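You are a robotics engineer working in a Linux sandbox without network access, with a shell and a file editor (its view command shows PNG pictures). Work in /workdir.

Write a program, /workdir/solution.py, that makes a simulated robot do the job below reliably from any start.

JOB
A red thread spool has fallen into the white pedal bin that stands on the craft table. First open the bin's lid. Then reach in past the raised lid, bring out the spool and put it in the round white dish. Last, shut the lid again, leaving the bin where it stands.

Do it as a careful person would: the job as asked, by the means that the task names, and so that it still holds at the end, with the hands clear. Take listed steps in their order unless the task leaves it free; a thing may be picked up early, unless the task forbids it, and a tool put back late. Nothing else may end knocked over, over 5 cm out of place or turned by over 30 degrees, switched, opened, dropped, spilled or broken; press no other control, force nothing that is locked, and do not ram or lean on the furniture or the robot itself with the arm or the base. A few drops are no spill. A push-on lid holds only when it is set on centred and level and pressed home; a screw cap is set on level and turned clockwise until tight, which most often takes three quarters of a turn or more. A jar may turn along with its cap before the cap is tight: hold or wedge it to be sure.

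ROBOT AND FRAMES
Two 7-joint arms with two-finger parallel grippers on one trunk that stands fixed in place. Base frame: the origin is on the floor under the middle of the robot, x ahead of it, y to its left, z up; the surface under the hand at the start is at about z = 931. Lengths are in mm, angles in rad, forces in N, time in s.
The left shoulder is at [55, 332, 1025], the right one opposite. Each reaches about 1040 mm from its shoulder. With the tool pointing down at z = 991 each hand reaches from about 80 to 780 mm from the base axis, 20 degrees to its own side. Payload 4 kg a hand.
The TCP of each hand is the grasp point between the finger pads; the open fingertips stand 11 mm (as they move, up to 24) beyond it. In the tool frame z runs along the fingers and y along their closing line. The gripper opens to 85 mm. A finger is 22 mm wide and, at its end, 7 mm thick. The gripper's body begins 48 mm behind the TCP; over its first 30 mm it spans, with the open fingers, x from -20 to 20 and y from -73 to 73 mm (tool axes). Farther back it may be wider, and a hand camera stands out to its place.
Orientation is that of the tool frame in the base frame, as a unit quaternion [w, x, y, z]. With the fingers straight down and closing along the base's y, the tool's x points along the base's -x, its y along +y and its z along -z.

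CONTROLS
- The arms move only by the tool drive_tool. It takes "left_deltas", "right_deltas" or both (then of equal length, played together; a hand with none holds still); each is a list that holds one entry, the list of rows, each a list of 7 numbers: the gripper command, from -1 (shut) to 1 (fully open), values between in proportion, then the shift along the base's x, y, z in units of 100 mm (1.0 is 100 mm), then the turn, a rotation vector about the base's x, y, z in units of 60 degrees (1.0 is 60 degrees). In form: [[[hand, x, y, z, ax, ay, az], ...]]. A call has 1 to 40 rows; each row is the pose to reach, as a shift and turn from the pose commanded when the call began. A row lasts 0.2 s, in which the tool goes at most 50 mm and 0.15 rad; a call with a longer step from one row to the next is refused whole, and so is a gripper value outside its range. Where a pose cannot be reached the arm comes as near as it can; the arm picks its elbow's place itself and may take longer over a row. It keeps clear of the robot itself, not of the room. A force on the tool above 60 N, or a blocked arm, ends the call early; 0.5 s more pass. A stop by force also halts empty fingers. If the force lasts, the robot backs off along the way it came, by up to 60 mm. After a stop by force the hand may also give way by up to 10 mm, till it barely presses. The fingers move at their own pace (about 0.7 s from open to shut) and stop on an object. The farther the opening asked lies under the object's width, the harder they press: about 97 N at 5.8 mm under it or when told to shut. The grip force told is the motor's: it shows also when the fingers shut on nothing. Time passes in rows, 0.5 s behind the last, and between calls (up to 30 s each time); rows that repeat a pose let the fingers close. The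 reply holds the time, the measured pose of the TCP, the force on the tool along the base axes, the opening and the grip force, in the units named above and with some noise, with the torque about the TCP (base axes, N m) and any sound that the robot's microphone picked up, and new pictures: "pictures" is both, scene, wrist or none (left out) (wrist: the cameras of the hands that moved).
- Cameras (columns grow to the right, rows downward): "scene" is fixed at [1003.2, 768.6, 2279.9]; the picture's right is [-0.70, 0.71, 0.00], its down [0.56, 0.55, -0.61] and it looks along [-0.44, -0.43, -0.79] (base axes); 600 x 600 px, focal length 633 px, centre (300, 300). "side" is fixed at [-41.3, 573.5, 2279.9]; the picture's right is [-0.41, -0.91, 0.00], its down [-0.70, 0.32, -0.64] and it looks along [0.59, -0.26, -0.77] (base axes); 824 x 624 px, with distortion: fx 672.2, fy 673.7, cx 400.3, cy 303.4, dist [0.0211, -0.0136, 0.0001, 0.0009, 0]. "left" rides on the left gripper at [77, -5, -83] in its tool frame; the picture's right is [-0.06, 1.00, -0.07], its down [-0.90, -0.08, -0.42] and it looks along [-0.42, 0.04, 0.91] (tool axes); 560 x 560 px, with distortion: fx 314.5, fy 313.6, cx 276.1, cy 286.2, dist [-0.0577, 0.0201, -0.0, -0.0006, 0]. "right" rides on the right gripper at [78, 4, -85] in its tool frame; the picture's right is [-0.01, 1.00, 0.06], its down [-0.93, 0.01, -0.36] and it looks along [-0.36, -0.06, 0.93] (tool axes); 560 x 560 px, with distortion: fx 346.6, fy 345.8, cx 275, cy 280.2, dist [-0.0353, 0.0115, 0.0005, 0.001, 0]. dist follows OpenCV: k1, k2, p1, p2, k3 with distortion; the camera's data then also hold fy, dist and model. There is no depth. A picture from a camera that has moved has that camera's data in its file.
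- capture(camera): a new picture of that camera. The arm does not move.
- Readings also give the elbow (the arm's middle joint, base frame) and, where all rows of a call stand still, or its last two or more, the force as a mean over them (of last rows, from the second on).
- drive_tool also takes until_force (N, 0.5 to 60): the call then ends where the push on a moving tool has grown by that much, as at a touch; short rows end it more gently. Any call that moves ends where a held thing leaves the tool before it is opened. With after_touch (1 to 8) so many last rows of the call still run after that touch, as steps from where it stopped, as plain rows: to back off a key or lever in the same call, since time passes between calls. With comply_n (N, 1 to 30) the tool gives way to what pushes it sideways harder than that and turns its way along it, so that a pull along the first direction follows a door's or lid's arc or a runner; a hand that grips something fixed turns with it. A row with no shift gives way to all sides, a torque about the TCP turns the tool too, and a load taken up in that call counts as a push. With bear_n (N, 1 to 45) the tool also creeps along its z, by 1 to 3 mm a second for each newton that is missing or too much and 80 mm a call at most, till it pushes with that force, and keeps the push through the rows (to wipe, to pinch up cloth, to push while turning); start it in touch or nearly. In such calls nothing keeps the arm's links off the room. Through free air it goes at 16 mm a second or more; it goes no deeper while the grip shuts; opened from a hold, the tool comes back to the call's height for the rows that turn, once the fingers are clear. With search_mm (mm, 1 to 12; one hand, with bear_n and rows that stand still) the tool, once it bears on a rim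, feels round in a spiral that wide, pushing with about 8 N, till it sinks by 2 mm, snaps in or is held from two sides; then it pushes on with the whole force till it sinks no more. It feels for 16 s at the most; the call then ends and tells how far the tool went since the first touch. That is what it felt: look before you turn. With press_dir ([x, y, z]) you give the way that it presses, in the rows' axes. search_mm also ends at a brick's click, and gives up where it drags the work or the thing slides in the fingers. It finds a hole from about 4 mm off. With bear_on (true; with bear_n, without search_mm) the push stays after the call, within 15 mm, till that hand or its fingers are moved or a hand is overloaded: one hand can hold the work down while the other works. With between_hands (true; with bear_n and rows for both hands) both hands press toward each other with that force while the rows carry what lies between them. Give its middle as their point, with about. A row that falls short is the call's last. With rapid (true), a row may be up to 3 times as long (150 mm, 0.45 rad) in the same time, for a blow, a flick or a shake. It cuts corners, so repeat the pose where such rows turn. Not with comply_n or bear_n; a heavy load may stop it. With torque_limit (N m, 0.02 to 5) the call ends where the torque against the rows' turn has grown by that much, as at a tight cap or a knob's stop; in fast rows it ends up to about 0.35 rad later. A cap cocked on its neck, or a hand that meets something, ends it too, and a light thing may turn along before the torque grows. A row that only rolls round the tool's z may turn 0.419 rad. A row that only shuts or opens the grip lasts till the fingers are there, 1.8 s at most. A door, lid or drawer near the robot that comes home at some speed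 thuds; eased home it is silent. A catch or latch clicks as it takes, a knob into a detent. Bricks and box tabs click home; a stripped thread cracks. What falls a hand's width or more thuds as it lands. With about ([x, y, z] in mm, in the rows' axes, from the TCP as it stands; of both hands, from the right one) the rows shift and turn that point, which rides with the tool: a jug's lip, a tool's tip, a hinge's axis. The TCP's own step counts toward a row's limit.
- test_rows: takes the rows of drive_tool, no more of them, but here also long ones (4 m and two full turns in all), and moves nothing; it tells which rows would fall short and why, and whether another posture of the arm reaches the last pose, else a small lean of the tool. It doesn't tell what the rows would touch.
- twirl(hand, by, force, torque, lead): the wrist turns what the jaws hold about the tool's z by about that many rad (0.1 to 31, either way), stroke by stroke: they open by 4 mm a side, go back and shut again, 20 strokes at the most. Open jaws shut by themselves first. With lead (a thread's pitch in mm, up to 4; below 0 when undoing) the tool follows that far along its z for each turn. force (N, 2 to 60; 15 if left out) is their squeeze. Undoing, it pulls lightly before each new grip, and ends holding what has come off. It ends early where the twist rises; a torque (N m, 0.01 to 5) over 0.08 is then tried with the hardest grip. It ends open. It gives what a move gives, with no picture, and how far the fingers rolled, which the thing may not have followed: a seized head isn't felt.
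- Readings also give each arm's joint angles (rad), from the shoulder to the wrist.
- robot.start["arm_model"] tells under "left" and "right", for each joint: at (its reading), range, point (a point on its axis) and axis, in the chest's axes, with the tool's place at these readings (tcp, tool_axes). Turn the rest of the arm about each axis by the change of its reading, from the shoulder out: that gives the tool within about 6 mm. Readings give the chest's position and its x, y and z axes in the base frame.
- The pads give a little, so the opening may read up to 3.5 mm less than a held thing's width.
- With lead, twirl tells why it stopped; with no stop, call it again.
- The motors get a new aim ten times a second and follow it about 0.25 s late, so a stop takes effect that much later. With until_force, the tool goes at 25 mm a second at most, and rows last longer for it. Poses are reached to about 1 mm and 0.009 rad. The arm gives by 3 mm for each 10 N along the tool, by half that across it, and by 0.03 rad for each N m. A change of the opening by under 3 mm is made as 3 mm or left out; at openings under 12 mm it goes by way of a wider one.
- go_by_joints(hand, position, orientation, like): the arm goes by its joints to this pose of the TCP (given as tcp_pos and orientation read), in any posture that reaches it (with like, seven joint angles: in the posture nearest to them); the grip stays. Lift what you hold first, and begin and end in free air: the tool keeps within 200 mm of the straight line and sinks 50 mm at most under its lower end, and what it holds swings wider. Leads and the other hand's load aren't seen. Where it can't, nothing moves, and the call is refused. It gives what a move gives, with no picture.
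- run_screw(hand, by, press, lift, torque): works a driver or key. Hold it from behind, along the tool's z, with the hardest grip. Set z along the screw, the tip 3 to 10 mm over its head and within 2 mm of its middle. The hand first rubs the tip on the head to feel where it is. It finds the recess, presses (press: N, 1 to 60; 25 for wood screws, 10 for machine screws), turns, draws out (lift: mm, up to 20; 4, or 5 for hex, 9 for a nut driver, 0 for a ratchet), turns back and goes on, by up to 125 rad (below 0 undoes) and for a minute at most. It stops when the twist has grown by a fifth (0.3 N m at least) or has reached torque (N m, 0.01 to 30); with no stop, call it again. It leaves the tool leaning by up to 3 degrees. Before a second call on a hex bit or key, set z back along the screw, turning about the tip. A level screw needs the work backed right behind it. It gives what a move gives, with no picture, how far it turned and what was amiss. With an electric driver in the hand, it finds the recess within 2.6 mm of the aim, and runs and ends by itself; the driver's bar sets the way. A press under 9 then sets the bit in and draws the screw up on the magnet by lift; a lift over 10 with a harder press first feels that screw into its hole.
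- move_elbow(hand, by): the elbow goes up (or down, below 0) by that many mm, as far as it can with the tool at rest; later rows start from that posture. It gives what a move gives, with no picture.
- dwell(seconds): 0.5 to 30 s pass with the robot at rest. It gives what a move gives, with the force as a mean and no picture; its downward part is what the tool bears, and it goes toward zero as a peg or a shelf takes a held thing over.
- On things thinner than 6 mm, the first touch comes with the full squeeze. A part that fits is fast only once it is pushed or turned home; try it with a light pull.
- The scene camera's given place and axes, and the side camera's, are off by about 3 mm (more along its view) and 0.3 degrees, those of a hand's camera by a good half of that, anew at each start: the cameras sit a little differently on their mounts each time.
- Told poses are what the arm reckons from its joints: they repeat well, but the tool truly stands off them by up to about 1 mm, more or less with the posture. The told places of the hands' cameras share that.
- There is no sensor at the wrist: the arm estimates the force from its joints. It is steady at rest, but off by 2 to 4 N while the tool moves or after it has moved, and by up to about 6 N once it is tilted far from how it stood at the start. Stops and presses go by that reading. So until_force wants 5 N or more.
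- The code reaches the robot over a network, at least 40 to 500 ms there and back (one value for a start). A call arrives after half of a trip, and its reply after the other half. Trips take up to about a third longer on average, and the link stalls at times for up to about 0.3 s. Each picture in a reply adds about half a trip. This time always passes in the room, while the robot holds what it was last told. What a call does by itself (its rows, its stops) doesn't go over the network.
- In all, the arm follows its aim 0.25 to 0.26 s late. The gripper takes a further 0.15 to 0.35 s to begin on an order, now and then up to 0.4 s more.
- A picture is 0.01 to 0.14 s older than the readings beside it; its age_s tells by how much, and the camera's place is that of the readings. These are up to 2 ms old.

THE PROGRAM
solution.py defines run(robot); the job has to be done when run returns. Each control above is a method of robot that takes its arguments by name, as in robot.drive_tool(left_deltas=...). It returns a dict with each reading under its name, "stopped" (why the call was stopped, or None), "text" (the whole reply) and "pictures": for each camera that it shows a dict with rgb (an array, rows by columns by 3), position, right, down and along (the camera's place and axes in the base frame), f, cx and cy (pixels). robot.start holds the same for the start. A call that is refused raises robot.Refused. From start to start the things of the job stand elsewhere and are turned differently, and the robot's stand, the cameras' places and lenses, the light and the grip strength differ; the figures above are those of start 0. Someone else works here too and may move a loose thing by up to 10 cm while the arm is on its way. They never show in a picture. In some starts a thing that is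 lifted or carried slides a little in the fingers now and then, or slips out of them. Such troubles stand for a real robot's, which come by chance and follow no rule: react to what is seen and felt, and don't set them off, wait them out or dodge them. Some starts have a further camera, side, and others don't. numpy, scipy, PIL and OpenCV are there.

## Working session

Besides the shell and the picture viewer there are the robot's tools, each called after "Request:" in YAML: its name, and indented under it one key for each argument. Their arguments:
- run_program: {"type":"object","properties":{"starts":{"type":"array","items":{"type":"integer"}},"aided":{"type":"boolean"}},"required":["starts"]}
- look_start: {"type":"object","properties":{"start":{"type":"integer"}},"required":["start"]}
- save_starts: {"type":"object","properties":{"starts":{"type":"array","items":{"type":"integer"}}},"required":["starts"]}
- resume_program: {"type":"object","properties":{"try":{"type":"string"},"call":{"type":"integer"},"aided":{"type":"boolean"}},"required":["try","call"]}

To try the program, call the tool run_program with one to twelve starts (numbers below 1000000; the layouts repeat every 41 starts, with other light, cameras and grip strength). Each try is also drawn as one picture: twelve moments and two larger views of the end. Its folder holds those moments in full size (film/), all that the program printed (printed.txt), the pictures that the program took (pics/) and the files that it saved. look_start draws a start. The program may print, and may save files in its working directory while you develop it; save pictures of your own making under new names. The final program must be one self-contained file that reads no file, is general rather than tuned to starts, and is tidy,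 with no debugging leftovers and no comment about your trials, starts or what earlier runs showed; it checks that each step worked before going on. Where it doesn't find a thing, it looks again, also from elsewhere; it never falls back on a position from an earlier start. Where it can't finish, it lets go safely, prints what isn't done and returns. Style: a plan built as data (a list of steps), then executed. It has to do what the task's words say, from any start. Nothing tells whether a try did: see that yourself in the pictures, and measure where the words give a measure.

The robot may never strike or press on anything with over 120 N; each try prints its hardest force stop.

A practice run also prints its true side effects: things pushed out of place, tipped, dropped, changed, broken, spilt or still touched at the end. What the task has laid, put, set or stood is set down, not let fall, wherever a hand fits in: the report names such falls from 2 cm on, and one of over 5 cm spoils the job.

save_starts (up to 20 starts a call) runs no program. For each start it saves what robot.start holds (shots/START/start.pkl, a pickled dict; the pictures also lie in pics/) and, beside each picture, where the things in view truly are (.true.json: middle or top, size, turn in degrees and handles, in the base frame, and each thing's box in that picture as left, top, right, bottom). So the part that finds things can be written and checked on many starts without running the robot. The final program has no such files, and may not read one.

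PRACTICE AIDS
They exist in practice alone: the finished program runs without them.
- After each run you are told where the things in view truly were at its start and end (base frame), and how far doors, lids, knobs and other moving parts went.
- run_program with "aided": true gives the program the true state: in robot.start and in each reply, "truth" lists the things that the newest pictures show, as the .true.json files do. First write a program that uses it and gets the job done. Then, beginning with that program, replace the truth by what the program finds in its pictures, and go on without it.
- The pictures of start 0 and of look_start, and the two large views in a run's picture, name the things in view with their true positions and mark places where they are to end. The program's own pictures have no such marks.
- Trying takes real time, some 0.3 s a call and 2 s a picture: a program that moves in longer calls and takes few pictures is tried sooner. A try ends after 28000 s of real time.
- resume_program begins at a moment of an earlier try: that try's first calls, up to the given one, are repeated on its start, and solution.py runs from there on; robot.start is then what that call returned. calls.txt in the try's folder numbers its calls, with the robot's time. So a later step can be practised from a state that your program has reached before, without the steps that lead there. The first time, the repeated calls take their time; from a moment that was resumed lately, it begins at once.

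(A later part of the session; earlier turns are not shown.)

Request:
run_program:
  starts: [125,126,129,131,133,139,151]
  aided: true

```text
start 125: the program ran to its end; ended at 183 s after 78 calls; force stops 0; side effects: none; picture: runs/031_start125/film.png
truly, at the start (base frame, mm): pedal bin lid middle [602.0, 436.0, 1234.0], turned to -0.0 degrees (shut 0.0, open 94.0); white sorting dish middle [863.0, 218.0, 891.0], turned 19.0 degrees; pedal middle [577.0, 288.0, 912.0], turned to -0.0 degrees (shut 0.0, open 6.0); pedal bin middle [602.0, 437.0, 1045.0], turned -9.0 degrees; hello stamp middle [734.0, -409.0, 886.0], turned -90.0 degrees
truly, at the end (base frame, mm): pedal bin lid middle [602.0, 436.0, 1234.0], turned to -0.0 degrees (shut 0.0, open 94.0); thread spool middle [876.0, 232.0, 891.0], turned -110.0 degrees; white sorting dish middle [867.0, 216.0, 891.0], turned 18.0 degrees; pedal bin middle [602.0, 437.0, 1045.0], turned -9.0 degrees
truly, parts that move: pedal bin lid turns from 0 (shut) to 94 (open) degrees: -0 at the start, -0 to 94 on the way, -0 at the end; pedal turns from 0 (shut) to 6 (open) degrees: -0 at the start, -0 to -0 on the way, -0 at the end
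put the spool in the dish: practice drop, grip 0
The spool fell into the dish and could not be taken up to be set down.
The job is done.

start 126: the program ran to its end; ended at 260 s after 92 calls; force stops 0; side effects: none; picture: runs/031_start126/film.png
truly, at the start (base frame, mm): pedal bin lid middle [654.0, -133.0, 1155.0], turned to -0.0 degrees (shut 0.0, open 94.0); white sorting dish middle [746.0, -447.0, 814.0], turned 8.0 degrees; pedal middle [531.0, -218.0, 835.0], turned to 0.0 degrees (shut 0.0, open 6.0); pedal bin middle [654.0, -133.0, 967.0], turned -56.0 degrees
truly, at the end (base frame, mm): pedal bin lid middle [654.0, -133.0, 1155.0], turned to -0.0 degrees (shut 0.0, open 94.0); thread spool middle [745.0, -450.0, 814.0], turned -100.0 degrees; white sorting dish middle [743.0, -449.0, 814.0], turned 9.0 degrees; pedal middle [531.0, -218.0, 835.0], turned to 0.0 degrees (shut 0.0, open 6.0)
truly, parts that move: pedal bin lid turns from 0 (shut) to 94 (open) degrees: -0 at the start, -0 to 94 on the way, -0 at the end; pedal turns from 0 (shut) to 6 (open) degrees: 0 at the start, 0 to 0.9 on the way, 0 at the end
put the spool in the dish: practice drop, grip 1
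The job is done.

start 129: the program ran to its end; ended at 230 s after 100 calls; force stops 0; side effects: none; picture: runs/031_start129/film.png
truly, at the start (base frame, mm): pedal bin lid middle [615.0, 311.0, 1162.0], turned to -0.0 degrees (shut 0.0, open 94.0); white sorting dish middle [906.0, 95.0, 829.0], turned -96.0 degrees; pedal bin middle [615.0, 312.0, 977.0], turned -32.0 degrees; pedal middle [540.0, 192.0, 849.0], turned to -0.0 degrees (shut 0.0, open 6.0); hello stamp middle [631.0, -533.0, 823.0], turned -98.0 degrees
truly, at the end (base frame, mm): pedal bin lid middle [615.0, 311.0, 1162.0], turned to -0.0 degrees (shut 0.0, open 94.0); thread spool middle [910.0, 111.0, 829.0], turned -90.0 degrees; white sorting dish middle [906.0, 102.0, 829.0], turned -97.0 degrees
truly, parts that move: pedal bin lid turns from 0 (shut) to 94 (open) degrees: -0 at the start, -0 to 94 on the way, -0 at the end; pedal turns from 0 (shut) to 6 (open) degrees: -0 at the start, -0 to -0 on the way, -0 at the end
put the spool in the dish: practice drop, grip 0
The job is done.

start 131: the program ran to its end; ended at 249 s after 94 calls; force stops 0; side effects: none; picture: runs/031_start131/film.png
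truly, at the start (base frame, mm): pedal bin lid middle [598.0, 364.0, 1227.0], turned to -0.0 degrees (shut 0.0, open 94.0); white sorting dish middle [843.0, 150.0, 874.0], turned -93.0 degrees; pedal middle [518.0, 241.0, 897.0], turned to 0.0 degrees (shut 0.0, open 6.0); pedal bin middle [598.0, 364.0, 1033.0], turned -33.0 degrees; hello stamp middle [621.0, -468.0, 869.0], turned -98.0 degrees; brown powdered gift tag middle [630.0, -523.0, 858.0], turned -93.0 degrees; thanks stamp middle [678.0, -464.0, 869.0], turned -91.0 degrees; grey powdered gift tag middle [631.0, -570.0, 858.0], turned -97.0 degrees
truly, at the end (base frame, mm): pedal bin lid middle [598.0, 364.0, 1227.0], turned to -0.0 degrees (shut 0.0, open 94.0); thread spool middle [848.0, 139.0, 875.0], turned -85.0 degrees; white sorting dish middle [848.0, 140.0, 874.0], turned -93.0 degrees; pedal bin middle [598.0, 364.0, 1033.0], turned -33.0 degrees; pedal middle [518.0, 241.0, 897.0], turned to 0.0 degrees (shut 0.0, open 6.0)
truly, parts that move: pedal bin lid turns from 0 (shut) to 94 (open) degrees: -0 at the start, -0 to 94 on the way, -0 at the end; pedal turns from 0 (shut) to 6 (open) degrees: 0 at the start, 0 to 0.3 on the way, 0 at the end
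put the spool in the dish: practice drop, grip 1
The job is done.

start 133: the program ran to its end; ended at 176 s after 80 calls; force stops 0; side effects: none; picture: runs/031_start133/film.png
truly, at the start (base frame, mm): pedal bin lid middle [607.0, 326.0, 1233.0], turned to -0.0 degrees (shut 0.0, open 94.0); white sorting dish middle [907.0, 119.0, 891.0], turned -115.0 degrees; pedal bin middle [608.0, 327.0, 1043.0], turned -25.0 degrees; pedal middle [545.0, 189.0, 911.0], turned to -0.0 degrees (shut 0.0, open 6.0); hello stamp middle [596.0, -587.0, 885.0], turned -100.0 degrees
truly, at the end (base frame, mm): pedal bin lid middle [607.0, 326.0, 1233.0], turned to -0.0 degrees (shut 0.0, open 94.0); thread spool middle [923.0, 134.0, 892.0], turned -123.0 degrees; white sorting dish middle [907.0, 119.0, 891.0], turned -115.0 degrees; pedal bin middle [608.0, 327.0, 1043.0], turned -25.0 degrees
truly, parts that move: pedal bin lid turns from 0 (shut) to 94 (open) degrees: -0 at the start, -0 to 91.5 on the way, -0 at the end; pedal turns from 0 (shut) to 6 (open) degrees: -0 at the start, -0 to -0 on the way, -0 at the end
put the spool in the dish: practice drop, grip 1
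The spool fell into the dish and could not be taken up to be set down.
The job is done.

start 139: the program ran to its end; ended at 184 s after 71 calls; force stops 0; side effects: thread spool is still touched; picture: runs/031_start139/film.png
truly, at the start (base frame, mm): pedal bin lid middle [380.0, 656.0, 1332.0], turned to -0.0 degrees (shut 0.0, open 94.0); white sorting dish middle [832.0, 361.0, 956.0], turned -80.0 degrees; pedal bin middle [380.0, 657.0, 1125.0], turned -23.0 degrees; pedal middle [317.0, 510.0, 980.0], turned to -0.0 degrees (shut 0.0, open 6.0); hello stamp middle [557.0, -241.0, 951.0], turned -88.0 degrees; brown powdered gift tag middle [578.0, -300.0, 938.0], turned -83.0 degrees; grey powdered gift tag middle [587.0, -353.0, 938.0], turned -87.0 degrees; thanks stamp middle [619.0, -225.0, 951.0], turned -81.0 degrees; watercolour card middle [721.0, -314.0, 938.0], turned -85.0 degrees; heat tool switch middle [695.0, -530.0, 984.0], turned to -12.0 degrees (shut -12.0, open 12.0); black ink pad lid middle [717.0, -205.0, 953.0], turned -96.0 degrees; black ink pad middle [717.0, -205.0, 947.0], turned -96.0 degrees; black fine-liner pen middle [470.0, 905.0, 943.0], turned -106.0 degrees; embossing heat tool middle [715.0, -528.0, 962.0], turned -175.0 degrees
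truly, at the end (base frame, mm): pedal bin lid middle [443.0, 803.0, 1450.0], turned to 94.0 degrees (shut 0.0, open 94.0); thread spool middle [823.0, 366.0, 999.0], turned -80.0 degrees; white sorting dish middle [832.0, 361.0, 956.0], turned -80.0 degrees; clear table mat middle [835.0, 418.0, 938.0], turned -85.0 degrees; pink flowered swatch middle [895.0, 391.0, 940.0], turned -40.0 degrees; grey checked swatch middle [902.0, 349.0, 940.0], turned -104.0 degrees; black word cut-out middle [864.0, 294.0, 940.0], turned -85.0 degrees; lilac flowered swatch middle [893.0, 437.0, 940.0], turned -102.0 degrees; brown craft sheet middle [762.0, 429.0, 939.0], turned 95.0 degrees; lilac flowered swatch middle [913.0, 306.0, 940.0], turned -68.0 degrees; small square card middle [741.0, 336.0, 939.0], turned -110.0 degrees; egg-shaped blending sponge middle [727.0, 315.0, 960.0]; pink striped swatch middle [918.0, 268.0, 940.0], turned -107.0 degrees; grey thread bobbin middle [799.0, 221.0, 941.0], turned -117.0 degrees; white word cut-out middle [854.0, 219.0, 939.0], turned -101.0 degrees; grey checked swatch middle [903.0, 226.0, 940.0], turned -55.0 degrees
truly, parts that move: pedal bin lid turns from 0 (shut) to 94 (open) degrees: -0 at the start, -0 to 94 on the way, 94 at the end; pedal turns from 0 (shut) to 6 (open) degrees: -0 at the start, -0 to -0 on the way, -0 at the end; heat tool switch turns from -12 (shut) to 12 (open) degrees: -12 at the start, -12 to -12 on the way, -12 at the end
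put the spool in the dish: practice drop, grip 0
put the spool in the dish: the arm finds no free way
put the spool in the dish: the arm finds no free way
put the spool in the dish: the arm finds no free way
lay the spool aside: the arm finds no free way
take the hands away: the arm finds no free way
Not done: put the spool in the dish; have the bin where it stood; shut the lid; take the hands away

start 151: the program ran to its end; ended at 235 s after 88 calls; force stops 0; side effects: none; picture: runs/031_start151/film.png
truly, at the start (base frame, mm): pedal bin lid middle [606.0, 444.0, 1122.0], turned to -0.0 degrees (shut 0.0, open 94.0); white sorting dish middle [911.0, 238.0, 796.0], turned 112.0 degrees; pedal middle [516.0, 343.0, 817.0], turned to -0.0 degrees (shut 0.0, open 6.0); pedal bin middle [607.0, 444.0, 943.0], turned -42.0 degrees
truly, at the end (base frame, mm): pedal bin lid middle [606.0, 444.0, 1122.0], turned to -0.0 degrees (shut 0.0, open 94.0); thread spool middle [890.0, 241.0, 797.0], turned -91.0 degrees; white sorting dish middle [902.0, 236.0, 796.0], turned 113.0 degrees
truly, parts that move: pedal bin lid turns from 0 (shut) to 94 (open) degrees: -0 at the start, -0 to 91.4 on the way, -0 at the end; pedal turns from 0 (shut) to 6 (open) degrees: -0 at the start, -0 to -0 on the way, -0 at the end
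put the spool in the dish: practice drop, grip 1
The job is done.
```

```bash
cd /workdir && wc -l src/*.py && cat mk.sh && cat src/d_arm.py
```

```text
  132 src/a_kin.py
  160 src/b_cam.py
  496 src/c_plan.py
  197 src/c_see.py
  158 src/d_arm.py
  466 src/e_job.py
   51 src/f_run.py
 1660 total
#!/bin/bash
# mk.sh [exp files...]
cat src/*.py "$@" > solution.py


# ---------------------------------------------------------------- moving

Hold = namedtuple("Hold", "spool centre axis")   # the spool's centre and axis in the tool's axes


class Arm:
    """One arm of the robot: its readings and its moves."""

    def __init__(self, robot, name):
        self.robot, self.name, self.held = robot, name, None
        self.chain = Chain(robot.start["arm_model"][name], np.array(robot.start["chest position"]))
        self.read(robot.start)
        self.aim, self.opening = (self.pos, self.rot), min(self.width, 85.0)
        view = View(robot.start["pictures"][name])
        self.eye, self.gaze = (view.eye - self.pos) @ self.rot, view.axes[2] @ self.rot
        self.mount = find_mount(view, self.pos, self.rot, self.width)

    def read(self, reply):
        w, x, y, z = reply[self.name + "_orientation"]
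        self.pos, self.rot = np.array(reply[self.name + "_tcp_pos"]), Rotation.from_quat([x, y, z, w]).as_matrix()
        self.q, self.width = np.array(reply[self.name + "_joint angles"]), reply[self.name + "_width"]
        self.force = np.array(reply[self.name + "_ft_force"])
        return reply

    def body(self, opening=None, fingers=True):
        load = (self.held.centre, 1.9 * self.held.spool.radius) if self.held and fingers else None
        return Body(self.chain, self.eye - 14 * self.gaze, self.width if opening is None else opening, fingers, load)

    def balls(self):
        body = self.body()
        return body.place(self.q), body.radii

    def look(self, arms):
        picture = self.robot.capture(camera=self.name)["pictures"][self.name]
        if self.mount is None and not self.held:
            self.mount = find_mount(View(picture), self.pos, self.rot, self.width)
        view = View(picture, arms)
        if self.mount is not None:
            view.eye += self.mount @ view.axes
        return view

    def drive(self, pos, rot, pace=40.0, **options):
        """Take the tool through these poses at `pace` mm a row; tells why it stopped early, if it did."""
        pos = np.vstack([self.aim[0], pos])
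        rot = Rotation.from_matrix([self.aim[1], *np.broadcast_to(rot, (len(pos) - 1, 3, 3))])
        strides = np.maximum(np.linalg.norm(np.diff(pos, axis=0), axis=1) / pace,
                             (rot[1:] * rot[:-1].inv()).magnitude() / min(0.12, pace / 150))
        along = np.append(0, np.cumsum(strides + 1e-6))
        marks = np.linspace(0, along[-1], int(np.ceil(along[-1])) + 1)[1:]
        for part in np.array_split(marks, np.ceil(len(marks) / 40)):
            places = np.column_stack([np.interp(part, along, c) for c in pos.T])
            frames = Slerp(along, rot)(part).as_matrix()
            rows = np.column_stack([np.full(len(part), self.opening / 42.5 - 1), (places - self.aim[0]) / 100,
                                    turn_between(self.aim[1], frames) / np.radians(60)])
            reply = self.read(self.robot.drive_tool(**{self.name + "_deltas": [rows.tolist()]}, **options))
            if reply["stopped"]:
                self.aim = self.pos, self.rot
                return reply["stopped"]
            self.aim = places[-1], frames[-1]
        slack = 6 + np.linalg.norm(self.force)
        return None if np.linalg.norm(self.pos - pos[-1]) < slack else "the hand fell short"

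    def move(self, pos, rot, pace=40.0, **options):
        trouble = self.drive(pos, rot, pace, **options)
        if trouble:
            raise Failed(trouble)

    def open_to(self, opening):
        self.opening = float(opening)
        self.drive(*self.aim)

    def grip(self, spool, centre, axis):
        """Shut the fingers on the spool, whose centre and axis these are; open them again if they miss it."""
        opening = self.opening
        self.open_to(max(spool.span - 11, 13))
        if abs(self.width - spool.span) < 7:
            self.held = Hold(spool, (centre - self.pos) @ self.rot * [1, 0, 1], axis @ self.rot)
        else:
            self.open_to(opening)

    def holds(self):
        if self.held and self.width < self.opening + 2:
            self.held = None
        return self.held is not None

    def let_go(self):
        self.held = None
        self.open_to(self.width + 14)

    def draw_back(self, distance):
        self.move(self.aim[0] - distance * self.aim[1][:, 2], self.aim[1], 8)

    def swing_joints(self, q):
        pos, rot = self.chain.pose(q)
        x, y, z, w = Rotation.from_matrix(rot).as_quat().tolist()
        try:
            reply = self.read(self.robot.go_by_joints(hand=self.name, position=pos.tolist(),
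                                                      orientation=[w, x, y, z], like=q.tolist()))
        except self.robot.Refused:
            return False
        self.aim = self.pos, self.rot
        if reply["stopped"]:
            raise Failed(reply["stopped"])
        return True

    def hop(self, q):
        """Go straight to a posture by the joints; where the robot won't, steer the tool the same way."""
        if not self.swing_joints(q):
            for part in np.split(np.linspace(self.q, q, 17)[1:], 4):
                if not self.swing_joints(part[-1]):
                    self.move(*self.chain.pose(part))

    def travel(self, space, goal):
        """Go to a posture by a way that keeps clear of the room."""
        if np.abs(self.q - goal).max() < 0.01:
            return
        need = min(12.0, space.room(np.array([self.q, goal])) - 4)
        path = next((p for p in space.paths(self.q, goal, 45.0) if space.room(p) > need), None)
        if path is None:
            raise Failed("the arm finds no free way")
        need = min(25.0, space.room(path) - 3)
        while len(path) > 1:
            lines = np.linspace(self.q, path[1:], 16, axis=1)
            tcp = self.chain.pose(lines)[0]
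            bulge = np.linalg.norm(tcp - np.linspace(tcp[:, 0], tcp[:, -1], 16, axis=1), axis=-1).max(-1)
            sag = tcp[:, [0, -1], 2].min(-1) - tcp[..., 2].min(-1)
            direct = (space.room(lines) > need) & (bulge < 150) & (sag < 35)
            path = path[1 + max(np.flatnonzero(direct), default=0):]
            self.hop(path[0])

    def thread(self, space, *postures):
        """Steer the tool through a narrow place to the last of these postures, slowly and minding any touch."""
        need = min(3.0, space.room(np.array([self.q, postures[-1]])) - 2)
        poses = self.chain.pose(space.smooth([self.q, *postures], 20.0)[1:])
        if space.room(self.chain.follow(self.q, *poses)) < need:
            raise Failed("the hand finds no free way")
        self.move(*poses, 12, until_force=14)
        self.right_elbow(space)

    def right_elbow(self, space):
        """Bring the elbow back on top where steering the tool has swung it aside."""
        q = self.chain.solve(*self.aim)
        if abs(self.chain.upper * np.sin(self.q[1]) * np.sin(self.q[2])) > 28 and space.room(np.linspace(self.q, q, 9)) > 3:
            self.swing_joints(q)

    def vantage(self, space, target, place):
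        """A posture in which the hand camera, near that place, has the target in view above the fingers."""
        sight = target - place
        farther, swerve, nod, roll = grid((0.7, 0.85, 1, 1.2, 1.5), np.radians((-90, -65, -45, -25, -10, 0, 10, 25, 45, 65, 90)),
                                          np.radians((-30, -20, -10, 0, 10, 20, 30, 45)), np.radians(range(-150, 151, 30)))
        rot = hanging(azimuth(sight) + swerve, np.arccos(-unit(sight)[2]) - nod)
        eye = target - np.linalg.norm(sight) * farther[:, None] * rot[..., 2]
        rot = rot @ turn(UP, roll) @ tool_frame(self.gaze + [0.22, 0, 0], np.eye(3)[0]).T
        cost = 0.04 * np.linalg.norm(eye - place, axis=1) + 15 * np.abs(nod) + 5 * np.abs(roll)
        found = space.choose(eye - rot @ self.eye, rot, cost, 45.0)
        return found[1] if found and found[2] > 15 else None
```

```bash
cd /workdir && cat src/e_job.py | head -420
```

```text
# ---------------------------------------------------------------- the job

HOVER = 200.0   # the TCP's height over the bin's floor from which the hand camera sees all of that floor
REACH = 1040.0  # from a shoulder
PLAY = 20.0     # how much wider than the spool the fingers open to go round it


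def required(value, trouble):
    if value is None:
        raise Failed(trouble)
    return value


def joined(sets_of_balls):
    return [np.concatenate(part) for part in zip(*sets_of_balls)]


class Job:
    """What is known of the scene, and the things to do in it. One arm works while the other watches the bin."""

    def __init__(self, robot):
        self.robot = robot
        self.arm, self.other = self.arms = [Arm(robot, name) for name in HANDS]
        self.first_view = View(robot.start["pictures"]["scene"], self.balls())
        self.table_bound = min(arm.pos[2] for arm in self.arms) - 100
        self.bin = self.home = self.dish = self.spool = None
        self.scene_offset, self.lid, self.misses = np.zeros(3), 0.0, 0
        self.bin_found = self.spool_placed = False

    def space(self, clutter=70.0, bin_=None, hollow=False, things=(), **details):
        centres, radii = self.other.balls()
        others = joined([(centres, radii + 15)] + [thing.balls() for thing in things])
        return Space(self.arm.body(**details), bin_ or self.bin, self.lid, others, hollow, clutter)

    def inside(self, bin_=None, **details):
        return self.space(0.0, bin_, True, **details)

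    def toward(self, point):
        return azimuth(point - self.arm.chain.shoulder)

    def nearer_arm(self, point):
        return min(self.arms, key=lambda arm: np.linalg.norm(arm.chain.shoulder - point))

    def use(self, arm):
        if arm is self.other:
            self.arm, self.other = self.other, self.arm

    def give_way_to(self, arm):
        """Make this the working arm, and post the other on its own side to watch the bin."""
        self.use(arm)
        self.use(self.other)
        x, y, _ = self.arm.chain.shoulder
        try:
            self.face(self.bin.mouth - 30 * UP, np.array([x + 300, 1.25 * y, self.bin.top + 170]))
        finally:
            self.use(arm)

    def turn_to(self, point):
        if self.nearer_arm(point) is self.other:
            self.give_way_to(self.other)

    # ------------------------------------------------------------ looking

    def balls(self):
        return joined(arm.balls() for arm in self.arms)

    def look(self, arm=None):
        return (arm or self.arm).look(self.balls())

    def overview(self):
        view = View(self.robot.capture(camera="scene")["pictures"]["scene"], self.balls())
        view.eye += self.scene_offset
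        return view

    def face(self, target, place):
        """Bring the hand camera to about that place, looking at the target."""
        space = self.space()
        self.arm.travel(space, required(self.arm.vantage(space, target, place), "the hand finds no place to look from"))

    def look_at(self, target, distance, dip, heading=None):
        heading = self.toward(target) if heading is None else heading
        self.face(target, target + distance * (np.sin(dip) * UP - np.cos(dip) * level(heading)))
        return self.look()

    def middle(self, z):
        return np.array([self.arm.chain.shoulder[0] + 600, 0, z])

    def search(self, *likely):
        """Pictures of the table: of the likely places, the scene camera's, and then each hand's from high up."""
        for place in likely:
            with contextlib.suppress(Failed):
                yield self.look_at(place, 480, 1.25)
        yield self.overview()
        for arm, idle in itertools.permutations([self.arm, self.other]):
            for aside in (0.2, 1.8):
                self.use(arm)
                with contextlib.suppress(Failed):
                    yield self.look_at(self.middle(self.bin.foot) + [0, aside * arm.chain.shoulder[1], 0], 750, 1.1)
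            self.give_way_to(idle)
            yield self.overview()

    def find_bin(self):
        middle = self.middle(self.arm.chain.shoulder[2] + 220)
        for view in self.search():
            guess, merit = guess_bin(view, np.append(middle[:2], min(middle[2], view.eye[2] - 350)))
            if self.bin is None or merit > 0.4:
                self.bin = Bin(*guess.params[:3], self.table_bound, max(guess.top, self.table_bound + 100), guess.facing)
            if merit > 0.4 and self.survey(view, guess):
                self.give_way_to(self.nearer_arm(self.bin.mouth))
                self.scene_offset, self.bin_found = find_offset(self.overview(), self.bin), True
                return

    def survey(self, view, guess):
        """Measure the bin with both hands' cameras, from ever nearer; tells whether they bear it out."""
        self.give_way_to(self.nearer_arm(guess.mouth))
        views = [view]
        for look in (lambda b: self.look(self.other),
                     lambda b: self.look_at(b.mouth - 100 * UP, 420, 0.6),
                     lambda b: self.look_at(b.mouth + 0.4 * b.radius * level(b.facing) - 30 * UP, 330, 0.9, b.facing + np.pi)):
            views.append(look(guess))
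            guess, merit = survey_bin(views, guess)
            if merit < 0.5:
                return False
            self.bin = guess
            self.turn_to(guess.mouth)
        return True

    def measure_bin(self):
        """See how the lid stands; tells whether the bin is still where it was."""
        views = [self.overview(), self.look(self.other)]
        gaping = any(shows_dark_mouth(view, self.bin) for view in views)
        if not self.over_bin():
            views.append(self.look())
        seen, self.lid = required(track_bin(views, self.bin, self.lid, gaping), "the bin is not seen where it stood")
        stayed = np.linalg.norm(seen.mouth - self.bin.mouth) < 6
        straight = abs(wrap(seen.facing - self.bin.facing)) < 0.025
        self.bin = Bin(*(self.bin if stayed else seen).params[:5], (self.bin if straight else seen).facing)
        return stayed and straight

    def find_dish(self):
        for view in itertools.chain([self.first_view], self.search()):
            guess = find_dish(view, self.middle(self.bin.foot), WORKPLACE)
            self.dish = guess and self.dish_near(guess, self.look_at(guess.rim, 330, 1.0))
            if self.dish:
                return

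    def dish_near(self, guess, view):
        return find_dish(view, np.append(guess.foot[:2], self.bin.foot + 1), (190, 190))

    # ------------------------------------------------------------ the lid

    def swing_lid(self, shutting):
        self.turn_to(self.bin.mouth)
        arm = self.arm
        for _ in range(4):
            swing, q = required(plan_swing(self.space(0.0, opening=60.0, fingers=False), shutting),
                                "the hand finds no way to go along with the lid")
            arm.open_to(swing.opening)
            arm.travel(self.space(), q)
            if self.measure_bin():
                break
        else:
            raise Failed("the bin does not stay in its place")
        if not (self.lid_is_open() if shutting else self.lid_is_shut()):
            return
        first, last = (self.lid, LID_LEFT) if shutting else (LID_LEFT, LID_PUSHED)
        ease = last + np.sign(first - last) * 0.1
        try:
            arm.move(*swing.poses([first]), 8, until_force=12)
            arm.move(*swing.poses(np.linspace(first, ease, 60)), 10)
            arm.move(*swing.poses(np.linspace(ease, last, 4)), 1.5 if shutting else 6)
            self.lid = max(last, 0.0)
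        finally:
            arm.draw_back(LID_STANDOFF)
            self.measure_bin()

    def open_lid(self):
        if not self.lid_is_open():
            self.swing_lid(shutting=False)

    def shut_lid(self):
        if not self.lid_is_shut():
            self.swing_lid(shutting=True)

    def lid_is_open(self):
        return self.lid > np.radians(76)

    def lid_is_shut(self):
        return self.lid < np.radians(3)

    # ------------------------------------------------------------ in the bin

    def way_in(self):
        return required(plan_dive(self.inside(), self.bin.floor + HOVER), "the hand does not fit through the bin's mouth")

    def over_bin(self):
        return np.hypot(*(self.arm.pos - self.bin.mouth)[:2]) < self.bin.bore

    def in_bin(self):
        return self.lid_is_open() and self.over_bin() and self.arm.pos[2] < self.bin.top + 50

    def hover(self):
        path = self.way_in()
        if self.in_bin():
            self.arm.thread(self.inside(), path[-1])
        else:
            self.arm.travel(self.space(), path[0])
            self.arm.thread(self.inside(), *path[1:])

    def look_inside(self):
        """Reach into the bin and take a picture of its floor, which also tells just where the bin stands."""
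        if not self.in_bin():
            self.turn_to(self.bin.mouth)
        self.arm.open_to(48)
        self.hover()
        view = self.look()
        self.bin = required(track_floor(view, self.bin), "the bin's floor is not seen")
        if self.home is None:
            self.home = self.bin.mouth
        return view

    def leave_bin(self):
        if self.in_bin():
            path = self.way_in()
            higher = self.arm.chain.pose(path)[0][:, 2] > self.arm.pos[2] + 10
            if higher[-1]:
                self.hover()
            self.arm.thread(self.inside(), *path[higher][::-1])

    def shove_bin(self, shift):
        """Slide the bin with a knuckle, from inside and low down so that it does not tip."""
        arm, way, opening = self.arm, unit(shift), self.arm.opening
        farther = max(self.bin, self.bin.shifted(shift), key=lambda b: np.linalg.norm(b.mouth - arm.chain.shoulder))
        offset, rot, slack = required(plan_shove(self.inside(farther, opening=85.0), way), "the bin can't be slid")
        pos = self.bin.mouth + offset
        arm.thread(self.inside(), arm.chain.solve(pos, rot))
        arm.open_to(85)
        arm.drive(pos + shift + (slack + 3) * way, rot, 4, until_force=35)
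        shift = max((arm.aim[0] - pos) @ way - slack - 3, 0) * way
        self.bin = self.bin.shifted(shift)
        arm.move(pos + shift, rot, 4)
        arm.open_to(opening)

    def shift_to_reach(self, spool):
        """The least shift of the bin toward the arm with which the forearm clears its rim."""
        way = -level(self.toward(self.home))
        left = self.bin.radius - (self.bin.mouth - self.home) @ way
        distances = np.linspace(20, left, 7) if left > 20 else []
        for least, distance in [(6, 0), *itertools.product([9], distances), *itertools.product([4, 1], [0, *distances])]:
            for grip in spool.shifted(distance * way).grips():
                if plan_grasp(self.inside(self.bin.shifted(distance * way), opening=grip.span + PLAY), grip, least) is not None:
                    return distance * way
        raise Failed("the spool lies too deep for the arm")

    def restore_bin(self):
        if self.bin_offset() < 10:
            return
        self.look_inside()
        for _ in range(3):
            if self.bin_offset() < 8:
                break
            self.shove_bin((self.home - self.bin.mouth) * [1, 1, 0])
            self.look_inside()
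        self.leave_bin()
        self.measure_bin()

    def bin_offset(self):
        return 0.0 if self.home is None else np.hypot(*(self.home - self.bin.mouth)[:2])

    def bin_is_home(self):
        return self.bin_offset() < 20 and not self.in_bin()

    # ------------------------------------------------------------ the spool

    def grasp(self, spool):
        """Look once more from just above, then take the spool if it is still there; after a miss, by another grip."""
        arm, in_bin = self.arm, self.in_bin()
        spaces = [(grip, self.space(0.0, None, in_bin, [self.dish], opening=grip.span + PLAY)) for grip in spool.grips()]
        ways = [(grip, space, q) for grip, space in spaces if (q := plan_grasp(space, grip, 1)) is not None]
        if not ways:
            raise Failed("the fingers can't get at the spool")
        spool, space, q = ways[self.misses % len(ways)]
        pos, rot = arm.chain.pose(q)
        arm.open_to(spool.span + PLAY)
        if in_bin:
            arm.thread(space, arm.chain.solve(pos + 42 * UP, rot))
        else:
            self.over_clutter(pos, rot)
            arm.drive(pos + 42 * UP, rot, 8, until_force=10)
        seen = likeliest_spool(self.look(), [spool], 0.4)
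        if seen is None or np.linalg.norm(seen.top - spool.top) > 9:
            return
        self.spool, pos = seen, pos + seen.top - spool.top
        if not arm.drive(pos + 32 * UP, rot, 6, until_force=8):
            arm.drive(pos - 2 * UP, rot, 4, until_force=8)
        if arm.pos[2] < seen.top[2] + fingertip(seen.span) + 3:
            arm.grip(seen, seen.centre, seen.axis)
        arm.drive(pos + 42 * UP, rot, 6)
        self.misses += not arm.holds()

    def over_clutter(self, pos, rot):
        """Go to a pose above this one, higher than what lies about on the table."""
        above = pos * [1, 1, 0] + (self.bin.foot + 135) * UP - np.outer(range(0, 81, 10), level(self.toward(pos)))
        found = self.space().choose(above, rot, np.arange(len(above)), 0.0)
        self.arm.travel(self.space(), required(found, "the hand can't get above the spool")[1])

    def fetch_from_bin(self):
        for _ in range(8):
            spool = find_spool_in_bin(self.look_inside(), self.bin) or self.look_behind_fingers()
            if spool is None:
                break
            spool = spool.shifted(-min(2 * self.misses, 6) * UP)
            shift = self.shift_to_reach(spool)
            if shift.any():
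                self.shove_bin(shift)
                continue
            self.grasp(spool)
            if self.arm.holds():
                break
        self.leave_bin()

    def look_behind_fingers(self):
        """Turn the hand in the bin to see the part of the floor that the fingers hid."""
        for heading in self.toward(self.bin.mouth) + np.radians([-70, 70]):
            q, room = plan_reach(self.inside(), self.bin.axis_at(self.bin.floor + HOVER), np.zeros(3), heading)
            if room > 3:
                self.arm.thread(self.inside(), q)
                spool = find_spool_in_bin(self.look(), self.bin)
                if spool:
                    return spool
        return None

    def fetch_from_table(self):
        """Pick up the spool where it has fallen: at a red spot within reach that was not there at first."""
        middle = self.middle(self.bin.foot + self.spool.radius)
        for view in self.search(np.append(self.arm.pos[:2], middle[2])):
            spots = [spot for spot in new_red_spots(view, self.first_view, middle)
                     if np.linalg.norm(spot - self.nearer_arm(spot).chain.shoulder) < REACH]
            for spot in spots[:3]:
                in_dish = np.hypot(*(spot - self.dish.floor)[:2]) < self.dish.radius
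                with contextlib.suppress(Failed):
                    self.pick_up(spot, self.dish.floor[2] if in_dish else self.bin.foot)
                if in_dish and not self.arm.holds() and self.check_dish():
                    print("The spool fell into the dish and could not be taken up to be set down.")
                if self.arm.holds() or self.spool_placed:
                    return

    def pick_up(self, spot, base):
        self.turn_to(spot)
        for _ in range(3):
            spot = np.append(spot[:2], base + self.spool.radius)
            spool = required(find_spool_near(self.look_at(spot, 300, 1.0), spot, self.spool.radius), "that is no spool")
            self.grasp(spool)
            self.over_clutter(*self.arm.aim)
            if self.arm.holds():
                return
            spot = spool.centre

    def fetch_spool(self):
        self.use(next((arm for arm in self.arms if arm.holds()), self.arm))
        places = [self.fetch_from_bin, self.fetch_from_table][::1 if self.over_bin() else -1]
        for fetch in places if self.spool else [self.fetch_from_bin]:
            if not (self.arm.holds() or self.spool_placed):
                fetch()
        self.leave_bin()

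    def spool_is_out(self):
        return self.spool_placed or (self.arm.holds() and not self.in_bin())

    def hand_over(self):
        """Pass the spool to the other hand, which meets it end on and takes its free flange."""
        giver, taker = self.arm, self.other
        spool, centre, axis = giver.held
        if spool.lying:
            raise Failed("the dish is out of reach")
        axis = axis * np.sign(axis[2])
        grip, turned = centre + (fingertip(spool.span) + 0.15 * spool.length) * axis, tool_frame(-axis, np.eye(3)[0])
        *pos, swerve = grid(range(400, 751, 50), range(-350, 351, 50), self.bin.foot + np.array([140, 200, 300, 400, 500]),
                            np.radians((-20, 0, 20)))
        pos, rot = np.column_stack(pos), tool_frame(level(azimuth(taker.chain.shoulder - giver.chain.shoulder) + swerve), UP)
        exposure = 0.1 * np.hypot(pos[:, 0] - self.dish.rim[0], pos[:, 2] - self.bin.foot) + 0.1 * pos[:, 2]
        self.use(taker)
        taker.open_to(spool.span + PLAY)
        space, q = self.space(), taker.chain.solve(pos + rot @ (grip + 60 * axis), rot @ turned)
        room = np.where(space.allows(q), space.gaps(np.nan_to_num(q)).min(-1), -1e3)
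        self.use(giver)
        meeting = self.space().choose(pos, rot, exposure - 3 * np.minimum(room, 30), 30)
        giver.travel(self.space(), required(meeting, "the hands find no place to meet")[1])
        self.use(taker)
        pos, rot, axis = giver.pos + giver.rot @ grip, giver.rot @ turned, giver.rot @ axis
        taker.travel(self.space(), taker.chain.solve(pos + 60 * axis, rot))
        taker.drive(pos, rot, 4, until_force=8)
        taker.grip(spool, giver.pos + giver.rot @ centre, axis)
        if not taker.holds():
            taker.draw_back(60)
            raise Failed("the other hand missed the spool")
        giver.let_go()
        giver.draw_back(60)
        self.give_way_to(taker)

    # ------------------------------------------------------------ the dish

    def landing(self, spot, dish=None):
        return plan_set_down(self.space(55.0, fingers=False), self.arm.held, spot, dish)

    def carry_to(self, spot, dish=None):
        """Bring the spool over a spot; tells how to go on from there."""
        q, pos, spare = required(self.landing(spot, dish), "the place for the spool is out of reach")
        self.arm.travel(self.space(30.0), q)
        if not self.arm.holds():
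            raise Failed("the spool slipped from the fingers")
        return pos, self.arm.chain.pose(q)[1], spare

    def set_down(self, pos, rot, spare):
        arm, above = self.arm, self.arm.pos
        if not arm.drive(pos + 8 * UP, rot, 5, until_force=7):
            arm.drive(pos - spare * UP, rot, 1.5, until_force=5)
        arm.let_go()
```

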